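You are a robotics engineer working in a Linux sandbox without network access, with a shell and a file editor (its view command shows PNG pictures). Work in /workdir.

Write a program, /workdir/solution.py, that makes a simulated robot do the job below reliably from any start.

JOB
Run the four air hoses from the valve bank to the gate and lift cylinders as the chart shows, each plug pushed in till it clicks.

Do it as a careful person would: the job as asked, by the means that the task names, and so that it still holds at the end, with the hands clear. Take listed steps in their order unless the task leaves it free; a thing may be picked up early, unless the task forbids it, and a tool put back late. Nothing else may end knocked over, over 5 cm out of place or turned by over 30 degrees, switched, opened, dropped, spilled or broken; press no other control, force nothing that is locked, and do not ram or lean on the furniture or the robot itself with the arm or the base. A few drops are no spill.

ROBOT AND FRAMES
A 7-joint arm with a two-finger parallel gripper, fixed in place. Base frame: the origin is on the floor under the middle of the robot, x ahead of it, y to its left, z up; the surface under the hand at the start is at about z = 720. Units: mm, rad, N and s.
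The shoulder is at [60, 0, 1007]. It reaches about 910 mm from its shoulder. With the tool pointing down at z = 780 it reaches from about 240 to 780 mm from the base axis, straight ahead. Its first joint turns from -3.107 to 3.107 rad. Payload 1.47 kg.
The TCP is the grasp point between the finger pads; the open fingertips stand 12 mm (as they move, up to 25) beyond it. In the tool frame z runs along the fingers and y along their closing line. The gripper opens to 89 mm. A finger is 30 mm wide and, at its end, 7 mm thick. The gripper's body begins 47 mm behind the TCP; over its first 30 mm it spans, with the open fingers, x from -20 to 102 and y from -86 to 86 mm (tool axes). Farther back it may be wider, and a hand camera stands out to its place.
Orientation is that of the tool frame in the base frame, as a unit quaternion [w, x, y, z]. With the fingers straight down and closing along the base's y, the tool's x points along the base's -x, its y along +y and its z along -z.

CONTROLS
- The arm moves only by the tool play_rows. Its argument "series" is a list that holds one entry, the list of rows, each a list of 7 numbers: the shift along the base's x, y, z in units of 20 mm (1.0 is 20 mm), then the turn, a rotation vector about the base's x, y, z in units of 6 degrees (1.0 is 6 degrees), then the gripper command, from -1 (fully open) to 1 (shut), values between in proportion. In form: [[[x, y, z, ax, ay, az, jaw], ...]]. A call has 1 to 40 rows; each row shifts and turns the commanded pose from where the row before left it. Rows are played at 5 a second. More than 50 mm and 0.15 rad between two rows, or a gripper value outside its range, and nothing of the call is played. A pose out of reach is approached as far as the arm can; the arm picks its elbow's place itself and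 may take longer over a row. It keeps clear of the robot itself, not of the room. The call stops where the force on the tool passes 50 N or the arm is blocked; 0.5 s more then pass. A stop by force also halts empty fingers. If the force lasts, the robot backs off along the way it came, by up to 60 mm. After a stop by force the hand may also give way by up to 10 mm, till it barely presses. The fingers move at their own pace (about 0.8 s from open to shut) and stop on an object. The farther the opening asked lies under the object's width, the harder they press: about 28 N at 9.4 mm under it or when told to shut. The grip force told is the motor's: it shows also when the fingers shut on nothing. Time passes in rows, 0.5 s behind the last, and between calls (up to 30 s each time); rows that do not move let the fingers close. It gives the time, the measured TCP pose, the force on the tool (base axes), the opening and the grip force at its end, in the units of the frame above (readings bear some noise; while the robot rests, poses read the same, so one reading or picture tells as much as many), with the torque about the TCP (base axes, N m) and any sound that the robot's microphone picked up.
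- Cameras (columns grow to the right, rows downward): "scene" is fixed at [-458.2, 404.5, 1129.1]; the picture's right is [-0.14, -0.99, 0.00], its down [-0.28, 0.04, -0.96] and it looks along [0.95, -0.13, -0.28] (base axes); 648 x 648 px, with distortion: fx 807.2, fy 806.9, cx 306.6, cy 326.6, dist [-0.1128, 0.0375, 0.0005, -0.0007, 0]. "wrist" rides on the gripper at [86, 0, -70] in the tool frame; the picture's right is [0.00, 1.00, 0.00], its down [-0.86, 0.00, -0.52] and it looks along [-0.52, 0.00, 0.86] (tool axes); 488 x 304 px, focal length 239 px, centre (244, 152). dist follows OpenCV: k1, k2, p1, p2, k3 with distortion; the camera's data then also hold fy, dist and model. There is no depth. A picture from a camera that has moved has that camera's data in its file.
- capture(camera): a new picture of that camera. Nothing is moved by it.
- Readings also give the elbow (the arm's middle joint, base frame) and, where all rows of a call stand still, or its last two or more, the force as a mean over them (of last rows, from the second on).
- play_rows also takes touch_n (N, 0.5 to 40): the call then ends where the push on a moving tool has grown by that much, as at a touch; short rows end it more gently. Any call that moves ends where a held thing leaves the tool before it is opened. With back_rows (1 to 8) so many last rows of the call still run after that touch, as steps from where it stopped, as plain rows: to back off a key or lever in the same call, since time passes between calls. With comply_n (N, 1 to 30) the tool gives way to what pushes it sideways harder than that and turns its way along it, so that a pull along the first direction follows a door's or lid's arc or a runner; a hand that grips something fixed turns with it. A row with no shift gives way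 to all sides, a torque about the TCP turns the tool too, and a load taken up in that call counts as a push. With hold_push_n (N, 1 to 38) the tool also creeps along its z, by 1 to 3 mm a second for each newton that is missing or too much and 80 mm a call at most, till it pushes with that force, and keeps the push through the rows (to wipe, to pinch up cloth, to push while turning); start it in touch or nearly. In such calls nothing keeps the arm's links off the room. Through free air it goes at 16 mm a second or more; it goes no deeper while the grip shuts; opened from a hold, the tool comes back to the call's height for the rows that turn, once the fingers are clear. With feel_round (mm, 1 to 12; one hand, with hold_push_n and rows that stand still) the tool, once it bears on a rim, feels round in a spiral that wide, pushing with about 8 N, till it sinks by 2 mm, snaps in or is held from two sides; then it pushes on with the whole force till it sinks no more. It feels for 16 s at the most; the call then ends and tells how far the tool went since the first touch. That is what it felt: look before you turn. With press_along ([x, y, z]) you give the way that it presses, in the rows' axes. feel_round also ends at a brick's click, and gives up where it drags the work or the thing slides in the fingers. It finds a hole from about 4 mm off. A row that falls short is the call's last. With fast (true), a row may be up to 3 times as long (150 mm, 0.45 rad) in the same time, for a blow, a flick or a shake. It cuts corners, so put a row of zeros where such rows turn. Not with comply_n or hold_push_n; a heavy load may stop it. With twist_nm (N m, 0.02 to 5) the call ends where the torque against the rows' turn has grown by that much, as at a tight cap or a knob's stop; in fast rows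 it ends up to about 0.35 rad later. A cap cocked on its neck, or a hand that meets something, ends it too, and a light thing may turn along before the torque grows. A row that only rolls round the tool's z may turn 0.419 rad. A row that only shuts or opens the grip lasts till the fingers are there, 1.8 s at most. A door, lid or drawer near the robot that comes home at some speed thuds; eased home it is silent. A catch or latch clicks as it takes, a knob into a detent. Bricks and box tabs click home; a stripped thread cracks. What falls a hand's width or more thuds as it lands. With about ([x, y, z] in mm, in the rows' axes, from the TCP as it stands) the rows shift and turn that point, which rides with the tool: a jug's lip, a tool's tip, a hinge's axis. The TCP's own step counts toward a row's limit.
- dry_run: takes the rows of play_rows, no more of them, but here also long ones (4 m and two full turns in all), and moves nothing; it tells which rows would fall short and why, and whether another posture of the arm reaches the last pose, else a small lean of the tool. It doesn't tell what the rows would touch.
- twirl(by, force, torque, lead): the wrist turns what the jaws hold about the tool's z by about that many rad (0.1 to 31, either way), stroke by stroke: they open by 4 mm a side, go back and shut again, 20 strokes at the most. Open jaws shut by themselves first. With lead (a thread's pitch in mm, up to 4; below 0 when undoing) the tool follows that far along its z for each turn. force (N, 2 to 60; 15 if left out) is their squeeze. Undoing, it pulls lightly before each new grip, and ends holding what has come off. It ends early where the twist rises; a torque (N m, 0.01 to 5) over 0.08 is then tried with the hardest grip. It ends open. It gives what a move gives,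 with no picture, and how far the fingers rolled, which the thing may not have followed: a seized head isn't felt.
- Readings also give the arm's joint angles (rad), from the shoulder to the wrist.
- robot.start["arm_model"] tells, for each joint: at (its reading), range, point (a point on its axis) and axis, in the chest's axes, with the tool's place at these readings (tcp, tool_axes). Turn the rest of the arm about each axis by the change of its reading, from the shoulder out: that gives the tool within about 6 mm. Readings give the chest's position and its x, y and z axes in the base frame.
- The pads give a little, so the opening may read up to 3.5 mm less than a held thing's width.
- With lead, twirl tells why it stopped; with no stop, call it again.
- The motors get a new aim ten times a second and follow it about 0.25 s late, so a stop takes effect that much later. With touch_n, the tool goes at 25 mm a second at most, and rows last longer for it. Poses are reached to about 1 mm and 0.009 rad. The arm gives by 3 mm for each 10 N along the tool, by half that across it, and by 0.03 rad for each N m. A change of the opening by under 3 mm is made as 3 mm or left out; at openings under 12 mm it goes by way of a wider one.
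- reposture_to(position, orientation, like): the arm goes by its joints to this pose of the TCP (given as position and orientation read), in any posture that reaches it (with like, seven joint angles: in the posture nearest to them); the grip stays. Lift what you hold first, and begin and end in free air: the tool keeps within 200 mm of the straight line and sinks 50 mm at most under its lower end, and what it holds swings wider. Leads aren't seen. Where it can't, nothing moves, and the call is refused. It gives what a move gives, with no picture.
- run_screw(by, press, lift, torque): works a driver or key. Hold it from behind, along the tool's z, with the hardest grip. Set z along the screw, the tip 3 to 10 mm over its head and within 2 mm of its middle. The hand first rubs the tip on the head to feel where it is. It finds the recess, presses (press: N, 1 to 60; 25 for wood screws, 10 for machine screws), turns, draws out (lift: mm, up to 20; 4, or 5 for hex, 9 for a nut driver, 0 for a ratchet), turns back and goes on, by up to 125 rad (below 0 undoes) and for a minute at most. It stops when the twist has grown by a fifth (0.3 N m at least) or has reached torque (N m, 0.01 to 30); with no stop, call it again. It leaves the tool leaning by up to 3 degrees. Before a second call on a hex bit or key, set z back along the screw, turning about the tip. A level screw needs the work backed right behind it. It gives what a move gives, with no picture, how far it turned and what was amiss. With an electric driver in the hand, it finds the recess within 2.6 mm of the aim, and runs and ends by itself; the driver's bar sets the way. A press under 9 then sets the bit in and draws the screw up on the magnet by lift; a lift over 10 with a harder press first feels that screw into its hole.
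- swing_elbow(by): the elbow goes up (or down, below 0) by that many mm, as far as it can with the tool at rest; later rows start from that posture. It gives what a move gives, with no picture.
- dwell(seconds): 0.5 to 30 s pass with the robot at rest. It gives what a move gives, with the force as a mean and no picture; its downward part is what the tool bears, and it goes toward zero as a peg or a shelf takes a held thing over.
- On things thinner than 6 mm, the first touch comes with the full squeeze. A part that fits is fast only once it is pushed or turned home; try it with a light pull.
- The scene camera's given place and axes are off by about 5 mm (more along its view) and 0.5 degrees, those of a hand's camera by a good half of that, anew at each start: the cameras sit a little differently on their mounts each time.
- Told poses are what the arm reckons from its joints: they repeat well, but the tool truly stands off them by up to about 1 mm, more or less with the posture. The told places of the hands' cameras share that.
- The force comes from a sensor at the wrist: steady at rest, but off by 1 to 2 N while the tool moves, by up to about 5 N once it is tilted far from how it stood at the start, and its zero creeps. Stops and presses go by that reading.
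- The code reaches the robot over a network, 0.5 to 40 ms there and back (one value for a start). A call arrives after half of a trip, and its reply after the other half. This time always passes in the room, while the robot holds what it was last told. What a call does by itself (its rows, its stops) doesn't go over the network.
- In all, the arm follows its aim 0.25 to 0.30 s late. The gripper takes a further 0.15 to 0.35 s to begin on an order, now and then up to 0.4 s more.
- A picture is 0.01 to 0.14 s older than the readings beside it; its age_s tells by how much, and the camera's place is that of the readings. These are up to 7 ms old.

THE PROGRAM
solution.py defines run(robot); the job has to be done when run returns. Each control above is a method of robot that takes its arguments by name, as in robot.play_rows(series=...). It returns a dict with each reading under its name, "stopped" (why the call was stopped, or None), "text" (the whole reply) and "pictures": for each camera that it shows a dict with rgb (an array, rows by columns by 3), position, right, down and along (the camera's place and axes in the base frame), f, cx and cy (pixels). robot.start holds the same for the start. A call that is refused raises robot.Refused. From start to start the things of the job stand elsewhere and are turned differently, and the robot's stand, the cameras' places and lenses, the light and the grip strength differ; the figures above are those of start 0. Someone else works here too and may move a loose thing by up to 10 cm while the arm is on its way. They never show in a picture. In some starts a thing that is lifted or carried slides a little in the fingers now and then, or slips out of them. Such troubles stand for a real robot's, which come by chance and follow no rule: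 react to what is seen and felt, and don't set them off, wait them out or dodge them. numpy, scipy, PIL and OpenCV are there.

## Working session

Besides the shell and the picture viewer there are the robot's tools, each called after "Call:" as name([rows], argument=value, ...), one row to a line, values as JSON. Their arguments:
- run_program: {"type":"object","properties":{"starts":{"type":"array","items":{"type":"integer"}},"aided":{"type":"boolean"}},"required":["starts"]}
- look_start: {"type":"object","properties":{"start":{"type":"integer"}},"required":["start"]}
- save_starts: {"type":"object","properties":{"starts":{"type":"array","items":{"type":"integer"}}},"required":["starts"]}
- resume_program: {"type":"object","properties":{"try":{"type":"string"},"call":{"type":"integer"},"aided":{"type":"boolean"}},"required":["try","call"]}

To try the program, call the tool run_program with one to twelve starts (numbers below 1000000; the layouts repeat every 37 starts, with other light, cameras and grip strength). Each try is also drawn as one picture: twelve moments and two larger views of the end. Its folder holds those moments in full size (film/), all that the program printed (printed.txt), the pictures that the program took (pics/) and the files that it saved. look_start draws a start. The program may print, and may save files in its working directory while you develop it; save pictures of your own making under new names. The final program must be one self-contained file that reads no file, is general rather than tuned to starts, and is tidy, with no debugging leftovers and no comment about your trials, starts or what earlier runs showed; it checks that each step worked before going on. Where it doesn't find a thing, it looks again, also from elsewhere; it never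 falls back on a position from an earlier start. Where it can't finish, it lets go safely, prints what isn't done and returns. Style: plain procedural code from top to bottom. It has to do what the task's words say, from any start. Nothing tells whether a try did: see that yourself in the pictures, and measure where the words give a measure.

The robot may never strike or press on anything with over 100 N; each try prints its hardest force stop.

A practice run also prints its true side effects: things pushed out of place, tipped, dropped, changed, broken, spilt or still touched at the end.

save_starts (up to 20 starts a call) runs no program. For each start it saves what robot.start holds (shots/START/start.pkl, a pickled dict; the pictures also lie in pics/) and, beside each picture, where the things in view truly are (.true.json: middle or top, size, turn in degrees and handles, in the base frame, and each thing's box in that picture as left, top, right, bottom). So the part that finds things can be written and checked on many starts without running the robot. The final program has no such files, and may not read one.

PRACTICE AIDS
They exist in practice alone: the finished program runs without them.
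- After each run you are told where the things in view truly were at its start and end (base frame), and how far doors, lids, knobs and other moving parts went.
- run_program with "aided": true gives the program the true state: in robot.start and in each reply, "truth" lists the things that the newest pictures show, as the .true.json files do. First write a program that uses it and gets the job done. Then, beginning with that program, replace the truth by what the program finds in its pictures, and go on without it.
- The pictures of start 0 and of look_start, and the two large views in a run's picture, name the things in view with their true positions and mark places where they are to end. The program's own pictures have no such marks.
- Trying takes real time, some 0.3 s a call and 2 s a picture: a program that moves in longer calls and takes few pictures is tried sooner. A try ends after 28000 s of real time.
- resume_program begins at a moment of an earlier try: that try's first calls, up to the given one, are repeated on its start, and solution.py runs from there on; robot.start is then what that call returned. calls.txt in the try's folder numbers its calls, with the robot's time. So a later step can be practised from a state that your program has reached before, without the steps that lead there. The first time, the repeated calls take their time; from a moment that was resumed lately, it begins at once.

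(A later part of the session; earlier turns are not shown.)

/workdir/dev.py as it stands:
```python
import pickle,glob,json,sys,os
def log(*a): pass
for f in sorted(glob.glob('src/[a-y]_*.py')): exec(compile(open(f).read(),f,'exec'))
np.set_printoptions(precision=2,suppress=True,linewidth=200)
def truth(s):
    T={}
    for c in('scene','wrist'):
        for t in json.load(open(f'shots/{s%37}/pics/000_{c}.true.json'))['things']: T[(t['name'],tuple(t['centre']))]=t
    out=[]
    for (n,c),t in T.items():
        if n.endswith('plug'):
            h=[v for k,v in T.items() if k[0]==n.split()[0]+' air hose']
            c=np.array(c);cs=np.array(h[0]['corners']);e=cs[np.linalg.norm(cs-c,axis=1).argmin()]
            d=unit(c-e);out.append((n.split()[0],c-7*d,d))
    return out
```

```bash
cd /workdir && sed -n 900,1356p solution.py
```

```text
    position, yaw = plan_pinch(state["hoses"][colour], other_hoses(colour), ends)
    spot = np.array([*position[:2], BENCH_Z + HOSE_RADIUS])
    near = hose_points([look_down_on(robot, spot, 220.0, yaw)], spot, 70.0, 1.5)
    own = near.pop(colour)
    position, yaw = plan_pinch(own, all_points(near), [spot])
    hover(robot, position, tool_axes(yaw))
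    lower_to(robot, position, tool_axes(yaw))
    state.update(held=colour, grip=np.array([0.0, 0.0, FINGERTIP - PLUG_RADIUS]))
    if not EMPTY_WIDTH < close_fingers(robot) < 2 * HOSE_RADIUS + 1.5:
        raise Trouble(f"the grip on the {colour} hose is not clean")


def other_hoses(colour):
    return all_points({name: points for name, points in state["hoses"].items() if name != colour})


def let_go(robot):
    """Opens the fingers a little and draws them up clear of the fixtures."""
    if state["jaw"] > jaw_command(PICK_OPENING):
        set_opening(robot, PICK_OPENING + 2)
    state["held"] = None
    if state["position"][2] < BENCH_Z + 110.0:
        play(robot, rows_through([(state["position"] - 40 * state["axes"][:, 2], state["axes"])], 14.0))
    rise_to(robot, 130.0)
    set_opening(robot, FULL_OPENING)


# ---------------------------------------------------------------- carrying

def carry_through(robot, poses, step):
    """Moves what is held through the poses, going on once if the arm halts on the way."""
    try:
        move_through(robot, poses, step)
    except Trouble:
        if "robot's body" not in str(state["reading"]["stopped"]):
            raise
        nearest = np.argmin([np.linalg.norm(position - state["position"]) for position, _ in poses])
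        move_through(robot, poses[nearest:], 10.0)
    if state["reading"]["width"] < EMPTY_WIDTH:
        raise Trouble(f"the {state['held']} hose slipped out")


def held_centre():
    return state["position"] + state["axes"] @ state["grip"]


def held_station():
    """The held plug's place and heading in the row frame."""
    outward = bearing(held_centre())
    angle = wrap(outward - state["row"][2]) + np.pi / 2 - wrap(outward - yaw_and_tilt(state["axes"])[0])
    return np.append(base_to_row(held_centre()), angle)


def glide(robot, *stations):
    """Takes the held plug through stations (u, n, z, heading in the row frame), easing in and out."""
    stations = np.array([held_station(), *stations], float)
    marks = np.append(0, np.cumsum(np.linalg.norm(np.diff(stations, axis=0) * [1, 1, 1, 200], axis=1)))
    count = int(np.clip(marks[-1] / 18, 4, 38))
    poses = []
    for mark in marks[-1] * (0.5 - 0.5 * np.cos(np.linspace(0, np.pi, count + 1)[1:])):
        *place, angle = (np.interp(mark, marks, values) for values in stations.T)
        place = row_to_base(place)
        berth = np.interp(bearing(place) - MAST_BEARING, [0.1, 0.3], [360.0, 420.0], left=0.0)
        place += level(bearing(place)) * max(0.0, berth - np.hypot(*(place - SHOULDER)[:2]))
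        axes = tool_axes(feasible_yaw(place, state["row"][2] - np.pi / 2 + angle))
        poses.append(within_reach(place, place - axes @ state["grip"], axes))
    carry_through(robot, poses, 45.0)
    if abs(state["reading"]["joint angles"][2]) > 0.9 and bearing(state["position"]) < MAST_BEARING - 0.35:
        try:
            note_reading(robot.swing_elbow(by=200))
        except robot.Refused as refusal:
            print(f"The elbow stays low: {refusal}")


def lift_off(robot):
    """Draws the held plug up along the fingers till the hand is over the fixtures."""
    rise = max(BENCH_Z + 75.0 - held_centre()[2], 1.0)
    carry_through(robot, [(state["position"] - rise * state["axes"][:, 2], state["axes"])], 12.0)


def free_spot(wish, angle):
    """A place (u, n) near the wished one where the held plug can be taken again with ease."""
    u, n = np.mgrid[-120:61:10, 0:61:5]
    n = 125.0 + n if wish[1] > 25 else np.where(wish[0] + u < -420, -45.0, -66.0) - n
    spots = np.column_stack([np.clip(wish[0] + u.ravel(), -545, 400), n.ravel(), np.zeros(n.size)])
    clutter = cKDTree(np.vstack([base_to_row(other_hoses(state["held"])), [1e4, 1e4, 0]]))
    room = np.min([clutter.query(spots + x * level(angle))[0] for x in (-20, 0, 25)], axis=0)
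    beyond = np.maximum(np.hypot(*(row_to_base(spots) - SHOULDER)[:, :2].T) - 700, 0)
    cost = 0.12 * np.linalg.norm(spots[:, :2] - wish, axis=1) - np.minimum(room, 36) + beyond
    return spots[cost.argmin(), :2]


def put_down(robot, wish, angle):
    """Lays the held plug on a free spot near the wished one and lets go."""
    u, n = free_spot(wish, angle)
    here = held_station()
    glide(robot, [u, n, min(here[2], 110.0), angle], [u, n, 32.0, angle])
    lower_to(robot, state["position"] - (held_centre()[2] - BENCH_Z - PLUG_RADIUS - 1.0) * UP, state["axes"])
    let_go(robot)


def draw_to_waiting_place(robot, further=0.0):
    """Draws the hose along the row by the held plug, and lays that plug down in front of it."""
    u, n, z, _ = held_station()
    wish = np.array(WAITING_PLACE[state["held"]])
    if n < 25:
        put_down(robot, np.minimum(wish, [u - further, 0.0]), np.pi)
    else:
        glide(robot, [wish[0] + 70, REAR_LANE, max(z, 90.0), np.pi], [wish[0] + 50, 120.0, 150.0, np.pi + 0.1],
              [wish[0] + 40, -30.0, 140.0, np.pi + 0.35])
        put_down(robot, wish, np.pi + 0.3)


def hoist_hose(robot):
    """Lifts the whole hose free by the held plug and lays it out straight, towards its waiting place."""
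    u, n, _, angle = held_station()
    lane = REAR_LANE - 20 if n > 25 else FRONT_LANE
    top = HOSE_LENGTH + 100.0
    glide(robot, [u, lane, 170.0, angle], [np.clip(u, -110.0, 200.0), lane, top, angle])
    end = np.array(WAITING_PLACE[state["held"]])
    start = np.array([end[0] + HOSE_LENGTH - 70.0, FRONT_LANE])
    if start[0] < 0:
        start[1] = REAR_LANE + 10
    way = unit(end - start)
    angle = heading(way) % (2 * np.pi)
    glide(robot, [*start, top, angle])
    glide(robot, [*start, HOSE_LENGTH, angle], [*(start + 110 * way), HOSE_LENGTH - 150.0, angle],
          [*(end - 70 * way), 140.0, angle])


# ---------------------------------------------------------------- plugging in

def plugging_pose(port, gap):
    """The tool pose that holds the plug straight in line with the port, that far short of home."""
    inward = state["row"][2]
    seated = seated_centre(port)
    for roll in sorted(np.radians(np.arange(-24, 25, 2)), key=abs):
        axes = turn_matrix(roll * level(inward)) @ tool_axes(inward, -state["grip pitch"])
        if reach_margin(seated - axes @ state["grip"], axes) > 18:
            break
    return seated - gap * level(inward) - axes @ state["grip"], axes


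def carry_to_port(robot, port):
    """Brings the held plug over the port. It is turned last, so that the hose is drawn, not pushed."""
    u, n, _, angle = held_station()
    goal = PORT_U[port]
    if n > -20:
        glide(robot, [u, n, 190.0, angle], [goal + 20, -100.0, 190.0, 0.0], [goal, -45.0, 110.0, np.pi / 2])
    elif len(open_ports(state["held"])) == 2:
        glide(robot, [goal + 10, -50.0, 130.0, 0.0], [goal, -45.0, 110.0, np.pi / 2])
    else:
        glide(robot, [(u + goal) / 2, -60.0, 170.0, (angle + np.pi / 2) / 2], [goal, -45.0, 130.0, np.pi / 2])


def gap_left(port):
    """How far the held plug is from sitting home in the port."""
    return (seated_centre(port) - held_centre()) @ level(state["row"][2])


def push_till_click(robot, port, reach, force):
    """Pushes the held plug in from where it is, feeling for the hole on the way; tells if it clicked."""
    inward = level(state["row"][2])
    along = [float(v) for v in inward]
    steps = [([make_row(inward)] * int(gap_left(port) + 6), dict(touch_n=4)),
             ([make_row()] * 10, dict(hold_push_n=27, feel_round=reach, press_along=along)),
             ([make_row(0.9 * inward)] * 36, dict(touch_n=force))]
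    for rows, options in steps:
        reply = play(robot, rows, **options)
        if "snap" in str(reply.get("heard")):
            state["clicked"].add(port)
            return True
        if not holds_plug():
            raise Trouble(f"the {state['held']} plug slipped out at {port}")
        if "feel_round" in options and gap_left(port) > 10:
            break
    return False


def push_home(robot, port):
    """Lines the held plug up before the port and pushes it in; draws back and tries again if it doesn't click."""
    state["clicked"].discard(port)
    for attempt in range(3):
        settle_at(robot, *plugging_pose(port, PLUG_NOSE - SEATED_DEPTH + 4.0))
        before = state["position"]
        if push_till_click(robot, port, 5 + 2 * attempt, 32 + 3 * attempt):
            return
        move_to(robot, before, step=5.0)
    raise Trouble(f"the {state['held']} plug did not click into {port}")


def colour_at(port):
    return next(colour for colour, ports in CHART.items() if port in ports)


def measure_gaps(robot, ports):
    """Looks down on neighbouring ports: how far each one's plug is from home; None if it has none."""
    inward = state["row"][2]
    middle = np.mean([seated_centre(port) for port in ports], axis=0)
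    camera = look_down_on(robot, middle - 8.0 * level(inward), 190.0, inward)
    gaps = {}
    for port in ports:
        expected = dict(colour=colour_at(port), centre=seated_centre(port) - 2 * level(inward), axis=level(inward))
        plug = fit_plug([camera], expected, [5, 5, 1e-3, 0.05, 1e-5])
        offset = base_to_row(plug["centre"]) - base_to_row(seated_centre(port))
        gaps[port] = -offset[1] if plug["match"] > 0.35 and abs(offset[0]) < 4 and offset[1] > -14 else None
    return gaps


def take_from_port(robot, port, gap):
    """Grips the plug that sticks in a port."""
    state.update({"grip": np.array([3.0, 0.0, FINGERTIP - 7.0]), "grip pitch": 0.0})
    position, axes = plugging_pose(port, gap)
    hover(robot, position, axes)
    if lower_to(robot, position, axes) > 4.5:
        raise Trouble(f"something is in the way at {port}")
    state["held"] = colour_at(port)
    close_fingers(robot)
    if not holds_plug():
        raise Trouble(f"the grip on the plug in {port} is not clean")


def check_ports(robot, ports):
    """A port is done if its plug has clicked and is seen to sit home. One that sticks out is pushed again."""
    for port, gap in measure_gaps(robot, ports).items():
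        state["done"].discard(port)
        if gap is not None and gap <= HOME_TOLERANCE and port in state["clicked"]:
            state["done"].add(port)
        elif gap is not None:
            state["unchecked"].append(port)
            take_from_port(robot, port, gap)
            if not push_till_click(robot, port, 3, 36):
                push_home(robot, port)
            let_go(robot)


# ---------------------------------------------------------------- the steps; each takes robot, colour and plug

def grip_plug(robot, plug):
    """Looks closely at a loose plug, takes it and lifts it. Till that has worked, it counts as a miss."""
    state["misses"].append(plug)
    plug, clutter = look_closely(robot, plug)
    grasp = plan_grasp(plug, clutter)
    if grasp is None:
        raise Trouble(f"there is no room for the fingers at the {plug['colour']} plug")
    take_plug(robot, plug, grasp)
    lift_off(robot)
    state["misses"].pop()


def connect(robot, colour, plug):
    """Puts the plug into its port, or at least lays it where it can be gripped better."""
    port = open_ports(colour)[-1]
    grip_plug(robot, plug)
    if not grip_is_fit():
        u, n, _, angle = held_station()
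        put_down(robot, np.array([u, n]), angle)
        return
    carry_to_port(robot, port)
    state["unchecked"].append(port)
    push_home(robot, port)
    let_go(robot)


def draw(robot, colour, plug):
    """Brings a loose hose's left plug to its waiting place."""
    grip_plug(robot, plug)
    draw_to_waiting_place(robot)


def draw_further(robot, colour, plug):
    """Draws a loose hose on by its left plug, so that its right plug comes to lie elsewhere."""
    grip_plug(robot, plug)
    draw_to_waiting_place(robot, 50.0)


def lay_out(robot, colour, plug):
    """Lays out a loose hose anew."""
    grip_plug(robot, plug)
    hoist_hose(robot)
    draw_to_waiting_place(robot)


def start_over(robot, colour, plug):
    """Takes out the first plug of a hose whose other plug can't be got at, and lays the hose out anew."""
    port, = set(CHART[colour]) & state["done"]
    gap = measure_gaps(robot, [port])[port]
    if gap is None:
        state["done"].discard(port)
        return
    take_from_port(robot, port, gap)
    move_to(robot, *plugging_pose(port, 26.0), step=3.0)
    if not holds_plug():
        raise Trouble(f"the {colour} plug did not come out of {port}")
    state["done"].discard(port)
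    lift_off(robot)
    hoist_hose(robot)
    draw_to_waiting_place(robot)


def pull_clear(robot, colour, plug):
    """Pulls a hose into the open by its body, when the fingers can't get at its plugs."""
    take_hose(robot, colour, [plug["centre"]] if plug else [])
    lift_off(robot)
    u, n, _, angle = held_station()
    put_down(robot, np.array([u - 40.0 * np.sign(u), REAR_LANE if n > 25 else -110.0]), angle)


def leave_alone(robot, colour, plug):
    """Gives up a hose that could only be had by dragging the chart away with it."""
    print(f"The {colour} hose is caught in the chart's stand.")
    state["caught"].add(colour)


# ---------------------------------------------------------------- choosing the next step

def hoses_left():
    return [colour for colour in CHART if open_ports(colour) and colour not in state["caught"]]


def look_over(robot, places, n, height, lean):
    """Pictures from above, along the row."""
    places = places[::-1] if base_to_row(state["position"])[0] > 0 else places
    return [look_down_on(robot, row_to_base([u, n, 0.0]), height, state["row"][2], lean) for u in places]


def steps_for(colour, plugs):
    """What could be done next with a hose: (cost, step, plug). Hoses in front come first, upper ones before lower."""
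    own = sorted((plug for plug in plugs if plug["colour"] == colour), key=lambda plug: base_to_row(plug["centre"])[0])
    if len(open_ports(colour)) == 1:
        return [(0, connect, plug) for plug in own] + [(70, start_over, None)]
    if len(own) == 2 and runs_through_chart(colour, [plug["centre"] for plug in own]):
        return [(1000, leave_alone, None)]
    drawn = (colour, "draw") in state["tries"] or (colour, "lay_out") in state["tries"]
    rank = {"blue": 5, "green": 22}.get(colour, 30 if drawn else 100)
    steps = [(rank + 35, lay_out, plug) for plug in own] + [(rank + 60, pull_clear, plug) for plug in own or [None]]
    if len(own) == 2:
        (u, n, _), (_, other_n, _) = base_to_row([plug["centre"] for plug in own])
        if n < -10 and (drawn or n > -135) and u < WAITING_PLACE[colour][0] + 70:
            steps.append((rank, connect, own[1]))
            if other_n < -10 and u > -400:
                steps.append((rank + 14, draw_further, own[0]))
        elif rank < 30:
            steps.append((rank / 10, draw, own[0]))
        else:
            steps.append((rank + n / 20 + 20 * lies_under_another(colour, plugs), draw, own[0]))
        if n < -10 and drawn:
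            steps.append((rank + 8, connect, own[1]))
    return steps


def grip_cost(plug, plugs):
    """What counts against taking a plug: want of room, and earlier misses at the same place."""
    clutter = all_points({"hoses": other_hoses(plug["colour"])}, [other for other in plugs if other is not plug])
    grasp = plan_grasp(plug, clutter)
    misses = sum(miss["colour"] == plug["colour"] and np.linalg.norm(miss["centre"] - plug["centre"]) < 15
                 for miss in state["misses"])
    return 25 * misses + (70 if grasp is None else grasp["cost"])


def rated_steps(plugs):
    """All steps, the best first; a plug that is hard to grip and earlier tries count against a step."""
    for plug in plugs:
        plug["grip cost"] = grip_cost(plug, plugs)
    rated = []
    for colour in hoses_left():
        for cost, step, plug in steps_for(colour, plugs):
            cost += (5 if step is connect else 20) * state["tries"].get((colour, step.__name__), 0)
            if plug and step is not pull_clear:
                cost += plug["grip cost"]
            rated.append((cost, colour, step, plug))
    return sorted(rated, key=lambda entry: entry[0])


def choose_step(robot):
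    """Looks in front of the fixtures, then behind them, then more closely, till a step is clear."""
    views = [([-230.0, 0.0, 200.0], -30.0, 400.0, 0.2), ([-230.0, 0.0, 200.0], 130.0, 400.0, 0.4),
             ([-430.0, -250.0, -80.0, 100.0, 280.0], -50.0, 260.0, 0.15)]
    cameras = []
    for index, view in enumerate(views):
        cameras += look_over(robot, *view)
        if "bench tint" not in state:
            learn_bench_tint(cameras)
        state["hoses"] = hose_points(cameras, row_to_base([0, 0, 0]), 700.0, 2.0)
        plugs = loose_plugs(cameras)
        steps = rated_steps(plugs)
        cost, colour, step, plug = steps[0]
        if sum(other["colour"] == colour for other in plugs) == len(open_ports(colour)) and (cost < 40 or index > 0):
            break
    return colour, step, plug


# ---------------------------------------------------------------- the job

def carries_something():
    """Whether the fingers hold something that rests neither on the bench nor in a port."""
    if not state["held"] or state["reading"]["width"] < EMPTY_WIDTH:
        return False
    _, n, z, _ = held_station()
    return z > 22 and not (-PLUG_NOSE < n < 0 and abs(z - PORT_Z) < 12)


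def free_the_hand(robot):
    """After a step has failed: lays down what is still carried, if need be in mid-row, and draws the hand up."""
    for in_mid_row in (False, True):
        if not carries_something():
            break
        try:
            lift_off(robot)
            u, n, _, angle = held_station()
            if in_mid_row:
                put_down(robot, np.array([-100.0, n]), angle)
            elif len(open_ports(state["held"])) == 1:
                put_down(robot, np.add(WAITING_PLACE[state["held"]], [65.0, 0.0]), np.pi)
            else:
                put_down(robot, np.array([u, n]), 0.0 if angle < 2.0 else np.pi)
        except Trouble as trouble:
            print(f"Laying down: {trouble}.")
    let_go(robot)


def connect_hoses(robot):
    """Takes the best step again and again, till a last look at the ports finds every plug home."""
    ports = list(PORT_U)
    for _ in range(MOST_STEPS):
        try:
            if state["unchecked"]:
                check_ports(robot, [state["unchecked"].pop()])
            elif hoses_left():
                colour, step, plug = choose_step(robot)
                key = colour, step.__name__
                state["tries"][key] = state["tries"].get(key, 0) + 1
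                step(robot, colour, plug)
            else:
                for first in range(0, len(ports), 2):
                    check_ports(robot, ports[first:first + 2])
                if not hoses_left():
                    return
        except (Trouble, robot.Refused) as trouble:
            print(f"Looking again: {trouble}.")
            free_the_hand(robot)


def run(robot):
    state.clear()
    state.update(jaw=-1.0, mount=np.zeros(6), held=None, tries={}, misses=[])
    state.update(clicked=set(), unchecked=[], done=set(), caught=set())
    note_reading(robot.start)
    try:
        survey_fixtures(robot)
        connect_hoses(robot)
    except (Trouble, robot.Refused) as trouble:
        print(f"Stopped: {trouble}.")
        let_go(robot)
    rise_to(robot, 250.0)
    missing = [f"{colour_at(port)} hose into {port}" for port in PORT_U if port not in state["done"]]
    print("Not done: " + ", ".join(missing) + "." if missing else "All eight plugs are home.")
```

Call:
run_program(starts=[157,151,165,168,171,173,177,182,149,153,155,163])

```text
start 157: the program ran to its end; ended at 459 s after 281 calls; force stops 0; side effects: none; picture: runs/037_start157/film.png
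truly, at the start (base frame, mm): red air hose middle [598.0, 244.0, 724.0]; blue air hose middle [343.0, 221.0, 724.0]; blue hose plug middle [210.0, 442.0, 728.0], turned 58.0 degrees; blue hose plug middle [477.0, 0.0, 728.0], turned -159.0 degrees; yellow air hose middle [605.0, 385.0, 727.0]; yellow hose plug middle [383.0, 517.0, 728.0], turned -121.0 degrees; yellow hose plug middle [831.0, 264.0, 729.0], turned 48.0 degrees; green air hose middle [459.0, 95.0, 724.0]; green hose plug middle [301.0, 299.0, 728.0], turned 175.0 degrees; green hose plug middle [617.0, -109.0, 728.0], turned -162.0 degrees
truly, at the end (base frame, mm): red air hose middle [288.0, 216.0, 740.0]; red hose plug middle [339.0, 353.0, 762.0], turned 142.0 degrees; red hose plug middle [431.0, 260.0, 762.0], turned 136.0 degrees; blue air hose middle [493.0, 40.0, 742.0]; blue hose plug middle [464.0, 227.0, 762.0], turned -45.0 degrees; blue hose plug middle [685.0, 6.0, 762.0], turned 140.0 degrees; yellow air hose middle [605.0, 385.0, 727.0]; yellow hose plug middle [383.0, 517.0, 728.0], turned -121.0 degrees; yellow hose plug middle [831.0, 264.0, 729.0], turned 48.0 degrees; green air hose middle [475.0, 32.0, 739.0]; green hose plug middle [529.0, 162.0, 762.0], turned -50.0 degrees; green hose plug middle [622.0, 70.0, 762.0], turned 143.0 degrees
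The yellow hose is caught in the chart's stand.
Not done: yellow hose into gate A, yellow hose into valve 3.

start 151: the program ran to its end; ended at 739 s after 441 calls; force stops 0; side effects: none; picture: runs/037_start151/film.png
truly, at the start (base frame, mm): red air hose middle [690.0, 144.0, 724.0]; red hose plug middle [511.0, 330.0, 728.0], turned -178.0 degrees; red hose plug middle [883.0, -27.0, 728.0], turned -135.0 degrees; blue air hose middle [416.0, 179.0, 725.0]; blue hose plug middle [264.0, 385.0, 728.0], turned 43.0 degrees; blue hose plug middle [514.0, -55.0, 728.0], turned -151.0 degrees; yellow air hose middle [648.0, 173.0, 727.0]; yellow hose plug middle [547.0, 398.0, 728.0], turned -138.0 degrees; yellow hose plug middle [630.0, -71.0, 735.0], turned -14.0 degrees; green air hose middle [476.0, 54.0, 724.0]; green hose plug middle [285.0, 225.0, 728.0], turned 73.0 degrees; green hose plug middle [666.0, -118.0, 728.0], turned 51.0 degrees
truly, at the end (base frame, mm): red air hose middle [359.0, 146.0, 740.0]; red hose plug middle [409.0, 282.0, 762.0], turned -59.0 degrees; red hose plug middle [502.0, 189.0, 762.0], turned 136.0 degrees; blue air hose middle [565.0, -32.0, 743.0]; blue hose plug middle [535.0, 157.0, 762.0], turned -44.0 degrees; blue hose plug middle [756.0, -64.0, 762.0], turned -46.0 degrees; yellow air hose middle [376.0, 160.0, 740.0]; yellow hose plug middle [346.0, 345.0, 762.0], turned 129.0 degrees; yellow hose plug middle [567.0, 124.0, 762.0], turned 135.0 degrees; green air hose middle [545.0, -39.0, 739.0]; green hose plug middle [600.0, 92.0, 762.0], turned -48.0 degrees; green hose plug middle [692.0, -1.0, 762.0], turned -69.0 degrees
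Looking again: the green plug is not where it was seen.
All eight plugs are home.

start 165: the program ran to its end; ended at 654 s after 385 calls; force stops 0; side effects: none; picture: runs/037_start165/film.png
truly, at the start (base frame, mm): red air hose middle [553.0, -242.0, 724.0]; red hose plug middle [521.0, 14.0, 728.0], turned -179.0 degrees; red hose plug middle [569.0, -499.0, 728.0], turned 133.0 degrees; blue air hose middle [379.0, -75.0, 724.0]; blue hose plug middle [385.0, 182.0, 728.0], turned 29.0 degrees; blue hose plug middle [370.0, -333.0, 728.0], turned 165.0 degrees; yellow air hose middle [583.0, -133.0, 724.0]; yellow hose plug middle [538.0, 121.0, 728.0], turned 180.0 degrees; yellow hose plug middle [627.0, -388.0, 728.0], turned 68.0 degrees; green air hose middle [352.0, -255.0, 725.0]; green hose plug middle [406.0, -3.0, 729.0], turned -74.0 degrees; green hose plug middle [306.0, -509.0, 728.0], turned 167.0 degrees
truly, at the end (base frame, mm): red air hose middle [307.0, -49.0, 740.0]; red hose plug middle [439.0, -121.0, 762.0], turned 89.0 degrees; red hose plug middle [439.0, 10.0, 762.0], turned 88.0 degrees; blue air hose middle [327.0, -321.0, 743.0]; blue hose plug middle [439.0, -167.0, 762.0], turned -87.0 degrees; blue hose plug middle [439.0, -480.0, 762.0], turned -96.0 degrees; yellow air hose middle [328.0, -53.0, 741.0]; yellow hose plug middle [439.0, 100.0, 762.0], turned -90.0 degrees; yellow hose plug middle [439.0, -213.0, 762.0], turned -97.0 degrees; green air hose middle [308.0, -313.0, 739.0]; green hose plug middle [439.0, -259.0, 762.0], turned -95.0 degrees; green hose plug middle [439.0, -390.0, 762.0], turned -93.0 degrees
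All eight plugs are home.

start 168: the program ran to its end; ended at 642 s after 399 calls; force stops 0; side effects: none; picture: runs/037_start168/film.png
truly, at the start (base frame, mm): red air hose middle [671.0, 182.0, 762.0]; red hose plug middle [459.0, 254.0, 739.0], turned -56.0 degrees; red hose plug middle [877.0, 43.0, 728.0], turned 53.0 degrees; blue air hose middle [377.0, 145.0, 724.0]; blue hose plug middle [225.0, 354.0, 728.0], turned 61.0 degrees; blue hose plug middle [530.0, -63.0, 728.0], turned -154.0 degrees; yellow air hose middle [634.0, 261.0, 724.0]; yellow hose plug middle [475.0, 464.0, 728.0], turned -144.0 degrees; green air hose middle [470.0, 122.0, 725.0]; green hose plug middle [259.0, 272.0, 729.0], turned 34.0 degrees; green hose plug middle [676.0, -33.0, 728.0], turned -127.0 degrees
truly, at the end (base frame, mm): red air hose middle [367.0, 138.0, 743.0]; red hose plug middle [409.0, 282.0, 762.0], turned -45.0 degrees; red hose plug middle [502.0, 189.0, 762.0], turned -45.0 degrees; blue air hose middle [564.0, -31.0, 744.0]; blue hose plug middle [535.0, 157.0, 762.0], turned -46.0 degrees; blue hose plug middle [756.0, -64.0, 762.0], turned -50.0 degrees; yellow air hose middle [375.0, 157.0, 751.0]; yellow hose plug middle [346.0, 346.0, 762.0], turned -45.0 degrees; yellow hose plug middle [567.0, 124.0, 762.0], turned 136.0 degrees; green air hose middle [546.0, -40.0, 739.0]; green hose plug middle [600.0, 92.0, 762.0], turned -48.0 degrees; green hose plug middle [692.0, -1.0, 762.0], turned -48.0 degrees
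All eight plugs are home.

start 171: the program ran to its end; ended at 639 s after 398 calls; force stops 0; side effects: none; picture: runs/037_start171/film.png
truly, at the start (base frame, mm): red air hose middle [284.0, 635.0, 724.0]; red hose plug middle [31.0, 685.0, 728.0], turned -109.0 degrees; red hose plug middle [536.0, 577.0, 728.0], turned -115.0 degrees; blue air hose middle [374.0, 278.0, 724.0]; blue hose plug middle [116.0, 289.0, 728.0], turned 115.0 degrees; blue hose plug middle [632.0, 267.0, 728.0], turned -103.0 degrees; yellow air hose middle [175.0, 597.0, 727.0]; yellow hose plug middle [-81.0, 621.0, 729.0], turned -94.0 degrees; yellow hose plug middle [430.0, 618.0, 728.0], turned 98.0 degrees; green air hose middle [189.0, 335.0, 724.0]; green hose plug middle [-69.0, 345.0, 728.0], turned -178.0 degrees; green hose plug middle [447.0, 325.0, 728.0], turned -112.0 degrees
truly, at the end (base frame, mm): red air hose middle [150.0, 307.0, 740.0]; red hose plug middle [90.0, 439.0, 762.0], turned -179.0 degrees; red hose plug middle [221.0, 439.0, 762.0], turned -179.0 degrees; blue air hose middle [422.0, 327.0, 744.0]; blue hose plug middle [267.0, 439.0, 762.0], turned 1.0 degrees; blue hose plug middle [580.0, 439.0, 762.0], turned -2.0 degrees; yellow air hose middle [158.0, 329.0, 744.0]; yellow hose plug middle [0.0, 439.0, 762.0], turned -179.0 degrees; yellow hose plug middle [313.0, 438.0, 762.0], turned 179.0 degrees; green air hose middle [414.0, 308.0, 739.0]; green hose plug middle [359.0, 439.0, 762.0], turned -4.0 degrees; green hose plug middle [490.0, 439.0, 762.0], turned -3.0 degrees
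All eight plugs are home.

start 173: the program ran to its end; ended at 653 s after 398 calls; force stops 0; side effects: none; picture: runs/037_start173/film.png
truly, at the start (base frame, mm): red air hose middle [527.0, -402.0, 725.0]; red hose plug middle [495.0, -146.0, 728.0], turned -172.0 degrees; red hose plug middle [558.0, -659.0, 728.0], turned 7.0 degrees; blue air hose middle [250.0, -431.0, 724.0]; blue hose plug middle [221.0, -178.0, 728.0], turned -172.0 degrees; blue hose plug middle [222.0, -686.0, 728.0], turned 153.0 degrees; yellow air hose middle [520.0, -321.0, 724.0]; yellow hose plug middle [538.0, -64.0, 728.0], turned 159.0 degrees; yellow hose plug middle [487.0, -577.0, 728.0], turned 137.0 degrees; green air hose middle [320.0, -338.0, 724.0]; green hose plug middle [330.0, -80.0, 728.0], turned 152.0 degrees; green hose plug middle [309.0, -596.0, 728.0], turned 159.0 degrees
truly, at the end (base frame, mm): red air hose middle [257.0, -201.0, 739.0]; red hose plug middle [389.0, -140.0, 762.0], turned 89.0 degrees; red hose plug middle [389.0, -271.0, 762.0], turned 90.0 degrees; blue air hose middle [277.0, -471.0, 744.0]; blue hose plug middle [389.0, -317.0, 762.0], turned -90.0 degrees; blue hose plug middle [389.0, -630.0, 762.0], turned 91.0 degrees; yellow air hose middle [276.0, -204.0, 748.0]; yellow hose plug middle [389.0, -50.0, 762.0], turned -95.0 degrees; yellow hose plug middle [388.0, -363.0, 762.0], turned 84.0 degrees; green air hose middle [258.0, -464.0, 739.0]; green hose plug middle [389.0, -409.0, 762.0], turned -93.0 degrees; green hose plug middle [389.0, -540.0, 762.0], turned -92.0 degrees
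All eight plugs are home.

start 177: the program ran to its end; ended at 725 s after 438 calls; force stops 0; side effects: none; picture: runs/037_start177/film.png
truly, at the start (base frame, mm): red air hose middle [303.0, 631.0, 724.0]; red hose plug middle [48.0, 595.0, 728.0], turned -118.0 degrees; red hose plug middle [559.0, 667.0, 728.0], turned -107.0 degrees; blue air hose middle [322.0, 409.0, 724.0]; blue hose plug middle [64.0, 414.0, 728.0], turned 105.0 degrees; blue hose plug middle [579.0, 396.0, 728.0], turned -174.0 degrees; yellow air hose middle [170.0, 692.0, 724.0]; yellow hose plug middle [-88.0, 709.0, 728.0], turned -111.0 degrees; yellow hose plug middle [427.0, 675.0, 728.0], turned -166.0 degrees; green air hose middle [164.0, 348.0, 724.0]; green hose plug middle [-92.0, 325.0, 728.0], turned 160.0 degrees; green hose plug middle [417.0, 325.0, 728.0], turned 85.0 degrees
truly, at the end (base frame, mm): red air hose middle [100.0, 357.0, 739.0]; red hose plug middle [40.0, 489.0, 762.0], turned 1.0 degrees; red hose plug middle [171.0, 489.0, 762.0], turned -178.0 degrees; blue air hose middle [370.0, 378.0, 739.0]; blue hose plug middle [217.0, 489.0, 762.0], turned 1.0 degrees; blue hose plug middle [530.0, 489.0, 762.0], turned -2.0 degrees; yellow air hose middle [105.0, 377.0, 748.0]; yellow hose plug middle [-50.0, 489.0, 762.0], turned -176.0 degrees; yellow hose plug middle [263.0, 489.0, 762.0], turned -180.0 degrees; green air hose middle [370.0, 357.0, 740.0]; green hose plug middle [309.0, 489.0, 762.0], turned -2.0 degrees; green hose plug middle [440.0, 489.0, 762.0], turned -1.0 degrees
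All eight plugs are home.

start 182: the program ran to its end; ended at 649 s after 400 calls; force stops 0; side effects: none; picture: runs/037_start182/film.png
truly, at the start (base frame, mm): red air hose middle [568.0, -439.0, 724.0]; red hose plug middle [588.0, -181.0, 728.0], turned 139.0 degrees; red hose plug middle [548.0, -696.0, 728.0], turned 150.0 degrees; blue air hose middle [352.0, -270.0, 724.0]; blue hose plug middle [280.0, -23.0, 728.0], turned 31.0 degrees; blue hose plug middle [407.0, -521.0, 728.0], turned 69.0 degrees; yellow air hose middle [640.0, -271.0, 724.0]; yellow hose plug middle [664.0, -14.0, 728.0], turned 157.0 degrees; yellow hose plug middle [616.0, -528.0, 728.0], turned 102.0 degrees; green air hose middle [348.0, -405.0, 725.0]; green hose plug middle [391.0, -157.0, 729.0], turned -45.0 degrees; green hose plug middle [366.0, -660.0, 728.0], turned -174.0 degrees
truly, at the end (base frame, mm): red air hose middle [307.0, -201.0, 739.0]; red hose plug middle [439.0, -140.0, 762.0], turned 89.0 degrees; red hose plug middle [439.0, -271.0, 762.0], turned 91.0 degrees; blue air hose middle [327.0, -472.0, 744.0]; blue hose plug middle [439.0, -317.0, 762.0], turned 90.0 degrees; blue hose plug middle [439.0, -630.0, 762.0], turned 91.0 degrees; yellow air hose middle [327.0, -204.0, 748.0]; yellow hose plug middle [439.0, -50.0, 762.0], turned 99.0 degrees; yellow hose plug middle [439.0, -363.0, 762.0], turned 91.0 degrees; green air hose middle [308.0, -464.0, 739.0]; green hose plug middle [439.0, -409.0, 762.0], turned -94.0 degrees; green hose plug middle [439.0, -540.0, 762.0], turned -97.0 degrees
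All eight plugs are home.

start 149: the program ran to its end; ended at 607 s after 378 calls; force stops 0; side effects: none; picture: runs/037_start149/film.png
truly, at the start (base frame, mm): red air hose middle [729.0, 178.0, 725.0]; red hose plug middle [550.0, 364.0, 728.0], turned -133.0 degrees; red hose plug middle [899.0, -15.0, 728.0], turned 43.0 degrees; blue air hose middle [378.0, 135.0, 724.0]; blue hose plug middle [204.0, 326.0, 728.0], turned 70.0 degrees; blue hose plug middle [551.0, -56.0, 728.0], turned -148.0 degrees; yellow air hose middle [703.0, 211.0, 724.0]; yellow hose plug middle [913.0, 65.0, 728.0], turned 57.0 degrees; green air hose middle [487.0, 96.0, 724.0]; green hose plug middle [338.0, 307.0, 728.0], turned 128.0 degrees; green hose plug middle [635.0, -115.0, 728.0], turned -164.0 degrees
truly, at the end (base frame, mm): red air hose middle [359.0, 146.0, 739.0]; red hose plug middle [409.0, 282.0, 762.0], turned -48.0 degrees; red hose plug middle [502.0, 189.0, 762.0], turned 141.0 degrees; blue air hose middle [564.0, -31.0, 744.0]; blue hose plug middle [535.0, 157.0, 762.0], turned -45.0 degrees; blue hose plug middle [756.0, -64.0, 762.0], turned -50.0 degrees; yellow air hose middle [375.0, 158.0, 748.0]; yellow hose plug middle [346.0, 346.0, 762.0], turned -49.0 degrees; yellow hose plug middle [567.0, 124.0, 762.0], turned -55.0 degrees; green air hose middle [545.0, -39.0, 739.0]; green hose plug middle [600.0, 92.0, 762.0], turned -48.0 degrees; green hose plug middle [692.0, -1.0, 762.0], turned -49.0 degrees
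All eight plugs are home.

start 153: the program ran to its end; ended at 712 s after 446 calls; force stops 0; side effects: none; picture: runs/037_start153/film.png
truly, at the start (base frame, mm): red air hose middle [480.0, 369.0, 724.0]; red hose plug middle [295.0, 548.0, 728.0], turned -171.0 degrees; red hose plug middle [665.0, 190.0, 728.0], turned -159.0 degrees; blue air hose middle [288.0, 199.0, 724.0]; blue hose plug middle [106.0, 382.0, 728.0], turned 72.0 degrees; blue hose plug middle [471.0, 17.0, 728.0], turned -146.0 degrees; yellow air hose middle [580.0, 385.0, 724.0]; yellow hose plug middle [381.0, 549.0, 728.0], turned -147.0 degrees; yellow hose plug middle [779.0, 220.0, 728.0], turned 158.0 degrees; green air hose middle [521.0, 70.0, 724.0]; green hose plug middle [342.0, 256.0, 728.0], turned 138.0 degrees; green hose plug middle [700.0, -116.0, 728.0], turned -156.0 degrees
truly, at the end (base frame, mm): red air hose middle [289.0, 216.0, 739.0]; red hose plug middle [339.0, 353.0, 762.0], turned 133.0 degrees; red hose plug middle [431.0, 260.0, 762.0], turned 135.0 degrees; blue air hose middle [495.0, 40.0, 739.0]; blue hose plug middle [464.0, 227.0, 762.0], turned -45.0 degrees; blue hose plug middle [685.0, 6.0, 762.0], turned 139.0 degrees; yellow air hose middle [304.0, 228.0, 748.0]; yellow hose plug middle [275.0, 416.0, 762.0], turned -45.0 degrees; yellow hose plug middle [496.0, 195.0, 762.0], turned -53.0 degrees; green air hose middle [487.0, 18.0, 744.0]; green hose plug middle [529.0, 163.0, 762.0], turned 135.0 degrees; green hose plug middle [622.0, 70.0, 762.0], turned 135.0 degrees
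All eight plugs are home.

start 155: the program ran to its end; ended at 608 s after 372 calls; force stops 0; side effects: none; picture: runs/037_start155/film.png
truly, at the start (base frame, mm): red air hose middle [556.0, 300.0, 724.0]; red hose plug middle [382.0, 490.0, 728.0], turned -174.0 degrees; red hose plug middle [731.0, 110.0, 728.0], turned -163.0 degrees; blue air hose middle [463.0, 146.0, 724.0]; blue hose plug middle [284.0, 332.0, 728.0], turned 71.0 degrees; blue hose plug middle [641.0, -41.0, 728.0], turned -147.0 degrees; yellow air hose middle [688.0, 258.0, 724.0]; yellow hose plug middle [486.0, 419.0, 728.0], turned -146.0 degrees; yellow hose plug middle [889.0, 97.0, 728.0], turned 159.0 degrees; green air hose middle [384.0, 137.0, 724.0]; green hose plug middle [189.0, 306.0, 728.0], turned 143.0 degrees; green hose plug middle [579.0, -32.0, 728.0], turned -150.0 degrees
truly, at the end (base frame, mm): red air hose middle [324.0, 181.0, 739.0]; red hose plug middle [374.0, 317.0, 762.0], turned 134.0 degrees; red hose plug middle [467.0, 225.0, 762.0], turned 136.0 degrees; blue air hose middle [529.0, 4.0, 744.0]; blue hose plug middle [499.0, 192.0, 762.0], turned -45.0 degrees; blue hose plug middle [720.0, -29.0, 762.0], turned -50.0 degrees; yellow air hose middle [340.0, 193.0, 748.0]; yellow hose plug middle [310.0, 381.0, 762.0], turned -46.0 degrees; yellow hose plug middle [532.0, 160.0, 762.0], turned -46.0 degrees; green air hose middle [510.0, -4.0, 739.0]; green hose plug middle [564.0, 127.0, 762.0], turned -44.0 degrees; green hose plug middle [657.0, 34.0, 762.0], turned -50.0 degrees
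All eight plugs are home.

start 163: the program ran to its end; ended at 634 s after 392 calls; force stops 0; side effects: none; picture: runs/037_start163/film.png
truly, at the start (base frame, mm): red air hose middle [597.0, 369.0, 724.0]; red hose plug middle [424.0, 560.0, 728.0], turned -174.0 degrees; red hose plug middle [770.0, 177.0, 728.0], turned -163.0 degrees; blue air hose middle [538.0, 161.0, 724.0]; blue hose plug middle [351.0, 339.0, 728.0], turned 74.0 degrees; blue hose plug middle [725.0, -17.0, 728.0], turned -144.0 degrees; yellow air hose middle [660.0, 385.0, 724.0]; yellow hose plug middle [500.0, 587.0, 728.0], turned -159.0 degrees; yellow hose plug middle [821.0, 183.0, 728.0], turned 146.0 degrees; green air hose middle [534.0, 88.0, 724.0]; green hose plug middle [336.0, 253.0, 728.0], turned 144.0 degrees; green hose plug middle [732.0, -78.0, 728.0], turned -149.0 degrees
truly, at the end (base frame, mm): red air hose middle [359.0, 216.0, 739.0]; red hose plug middle [409.0, 353.0, 762.0], turned 133.0 degrees; red hose plug middle [502.0, 260.0, 762.0], turned 135.0 degrees; blue air hose middle [565.0, 39.0, 744.0]; blue hose plug middle [535.0, 227.0, 762.0], turned -46.0 degrees; blue hose plug middle [756.0, 6.0, 762.0], turned 138.0 degrees; yellow air hose middle [376.0, 228.0, 748.0]; yellow hose plug middle [346.0, 416.0, 762.0], turned 143.0 degrees; yellow hose plug middle [567.0, 195.0, 762.0], turned 135.0 degrees; green air hose middle [545.0, 31.0, 739.0]; green hose plug middle [600.0, 162.0, 762.0], turned -50.0 degrees; green hose plug middle [692.0, 70.0, 762.0], turned -77.0 degrees
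All eight plugs are home.
```

```bash
cd /workdir && cp solution.py old/final_v1.py; python3 chartmove.py 037; ls runs/037_start157 runs/037_start157/film; cat chartmove.py
```

```text
037_start149 339 shift mm: median 0.3  80% 0.7
037_start151 227 shift mm: median 0.3  80% 0.8
037_start153 297 shift mm: median 0.3  80% 0.7
037_start155 319 shift mm: median 0.4  80% 0.8
037_start157 441 shift mm: median 0.3  80% 0.8
037_start163 369 shift mm: median 0.3  80% 0.7
037_start165 282 shift mm: median 0.4  80% 0.8
037_start168 302 shift mm: median 0.3  80% 0.8
037_start171 310 shift mm: median 0.3  80% 0.8
037_start173 278 shift mm: median 0.3  80% 0.7
037_start177 281 shift mm: median 0.3  80% 0.7
037_start182 304 shift mm: median 0.3  80% 0.7
runs/037_start157:
calls.txt
film
film.png
pics
printed.txt
solution.py

runs/037_start157/film:
00_0s.png
01_27s.png
02_50s.png
03_76s.png
04_104s.png
05_136s.png
06_161s.png
07_206s.png
08_257s.png
09_318s.png
10_374s.png
11_459s.png
# chartmove.py NNN : how far the chart moved between the first and the later film frames
import sys,glob,cv2,numpy as np,pickle,json
exec(open('dev.py').read())
from lib0 import loadpic,proj
sift=cv2.SIFT_create(contrastThreshold=0.02)
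for d in sorted(g for a in sys.argv[1:] for g in glob.glob(f'runs/{a}_*')):
    s=int(d.split('start')[1]);state['row']=np.array(pickle.load(open('rows.pkl','rb'))[s%37])
    c=loadpic(d+'/pics/000_scene.png');a=cv2.cvtColor(c['rgb'],cv2.COLOR_RGB2GRAY)
    P=row_to_base([[u,255+.45*z,z] for u in(-330,230) for z in(10,250)]);m=np.zeros(a.shape,'u1');cv2.fillConvexPoly(m,cv2.convexHull(proj(c,P).astype('i4')),255)
    mm=np.linalg.norm(P.mean(0)-c['position'])/c['f']
    f=sorted(glob.glob(d+'/film/*.png'))[-1];b=cv2.imread(f,0);
    cols=np.where(b.max(0)>0)[0];b=b[:,cols[0]:cols[-1]+1];b=cv2.resize(b,a.shape[::-1],interpolation=cv2.INTER_CUBIC)
    ka,da=sift.detectAndCompute(a,m);kb,db=sift.detectAndCompute(b,None)
    M=[x for x,y in cv2.BFMatcher().knnMatch(da,db,k=2) if x.distance<.7*y.distance]
    D=np.array([np.subtract(kb[x.trainIdx].pt,ka[x.queryIdx].pt) for x in M]);L=np.linalg.norm(D,axis=1)*mm
    print(d[5:],len(M),'shift mm: median %.1f  80%% %.1f'%(np.median(L),np.percentile(L,80)))
```

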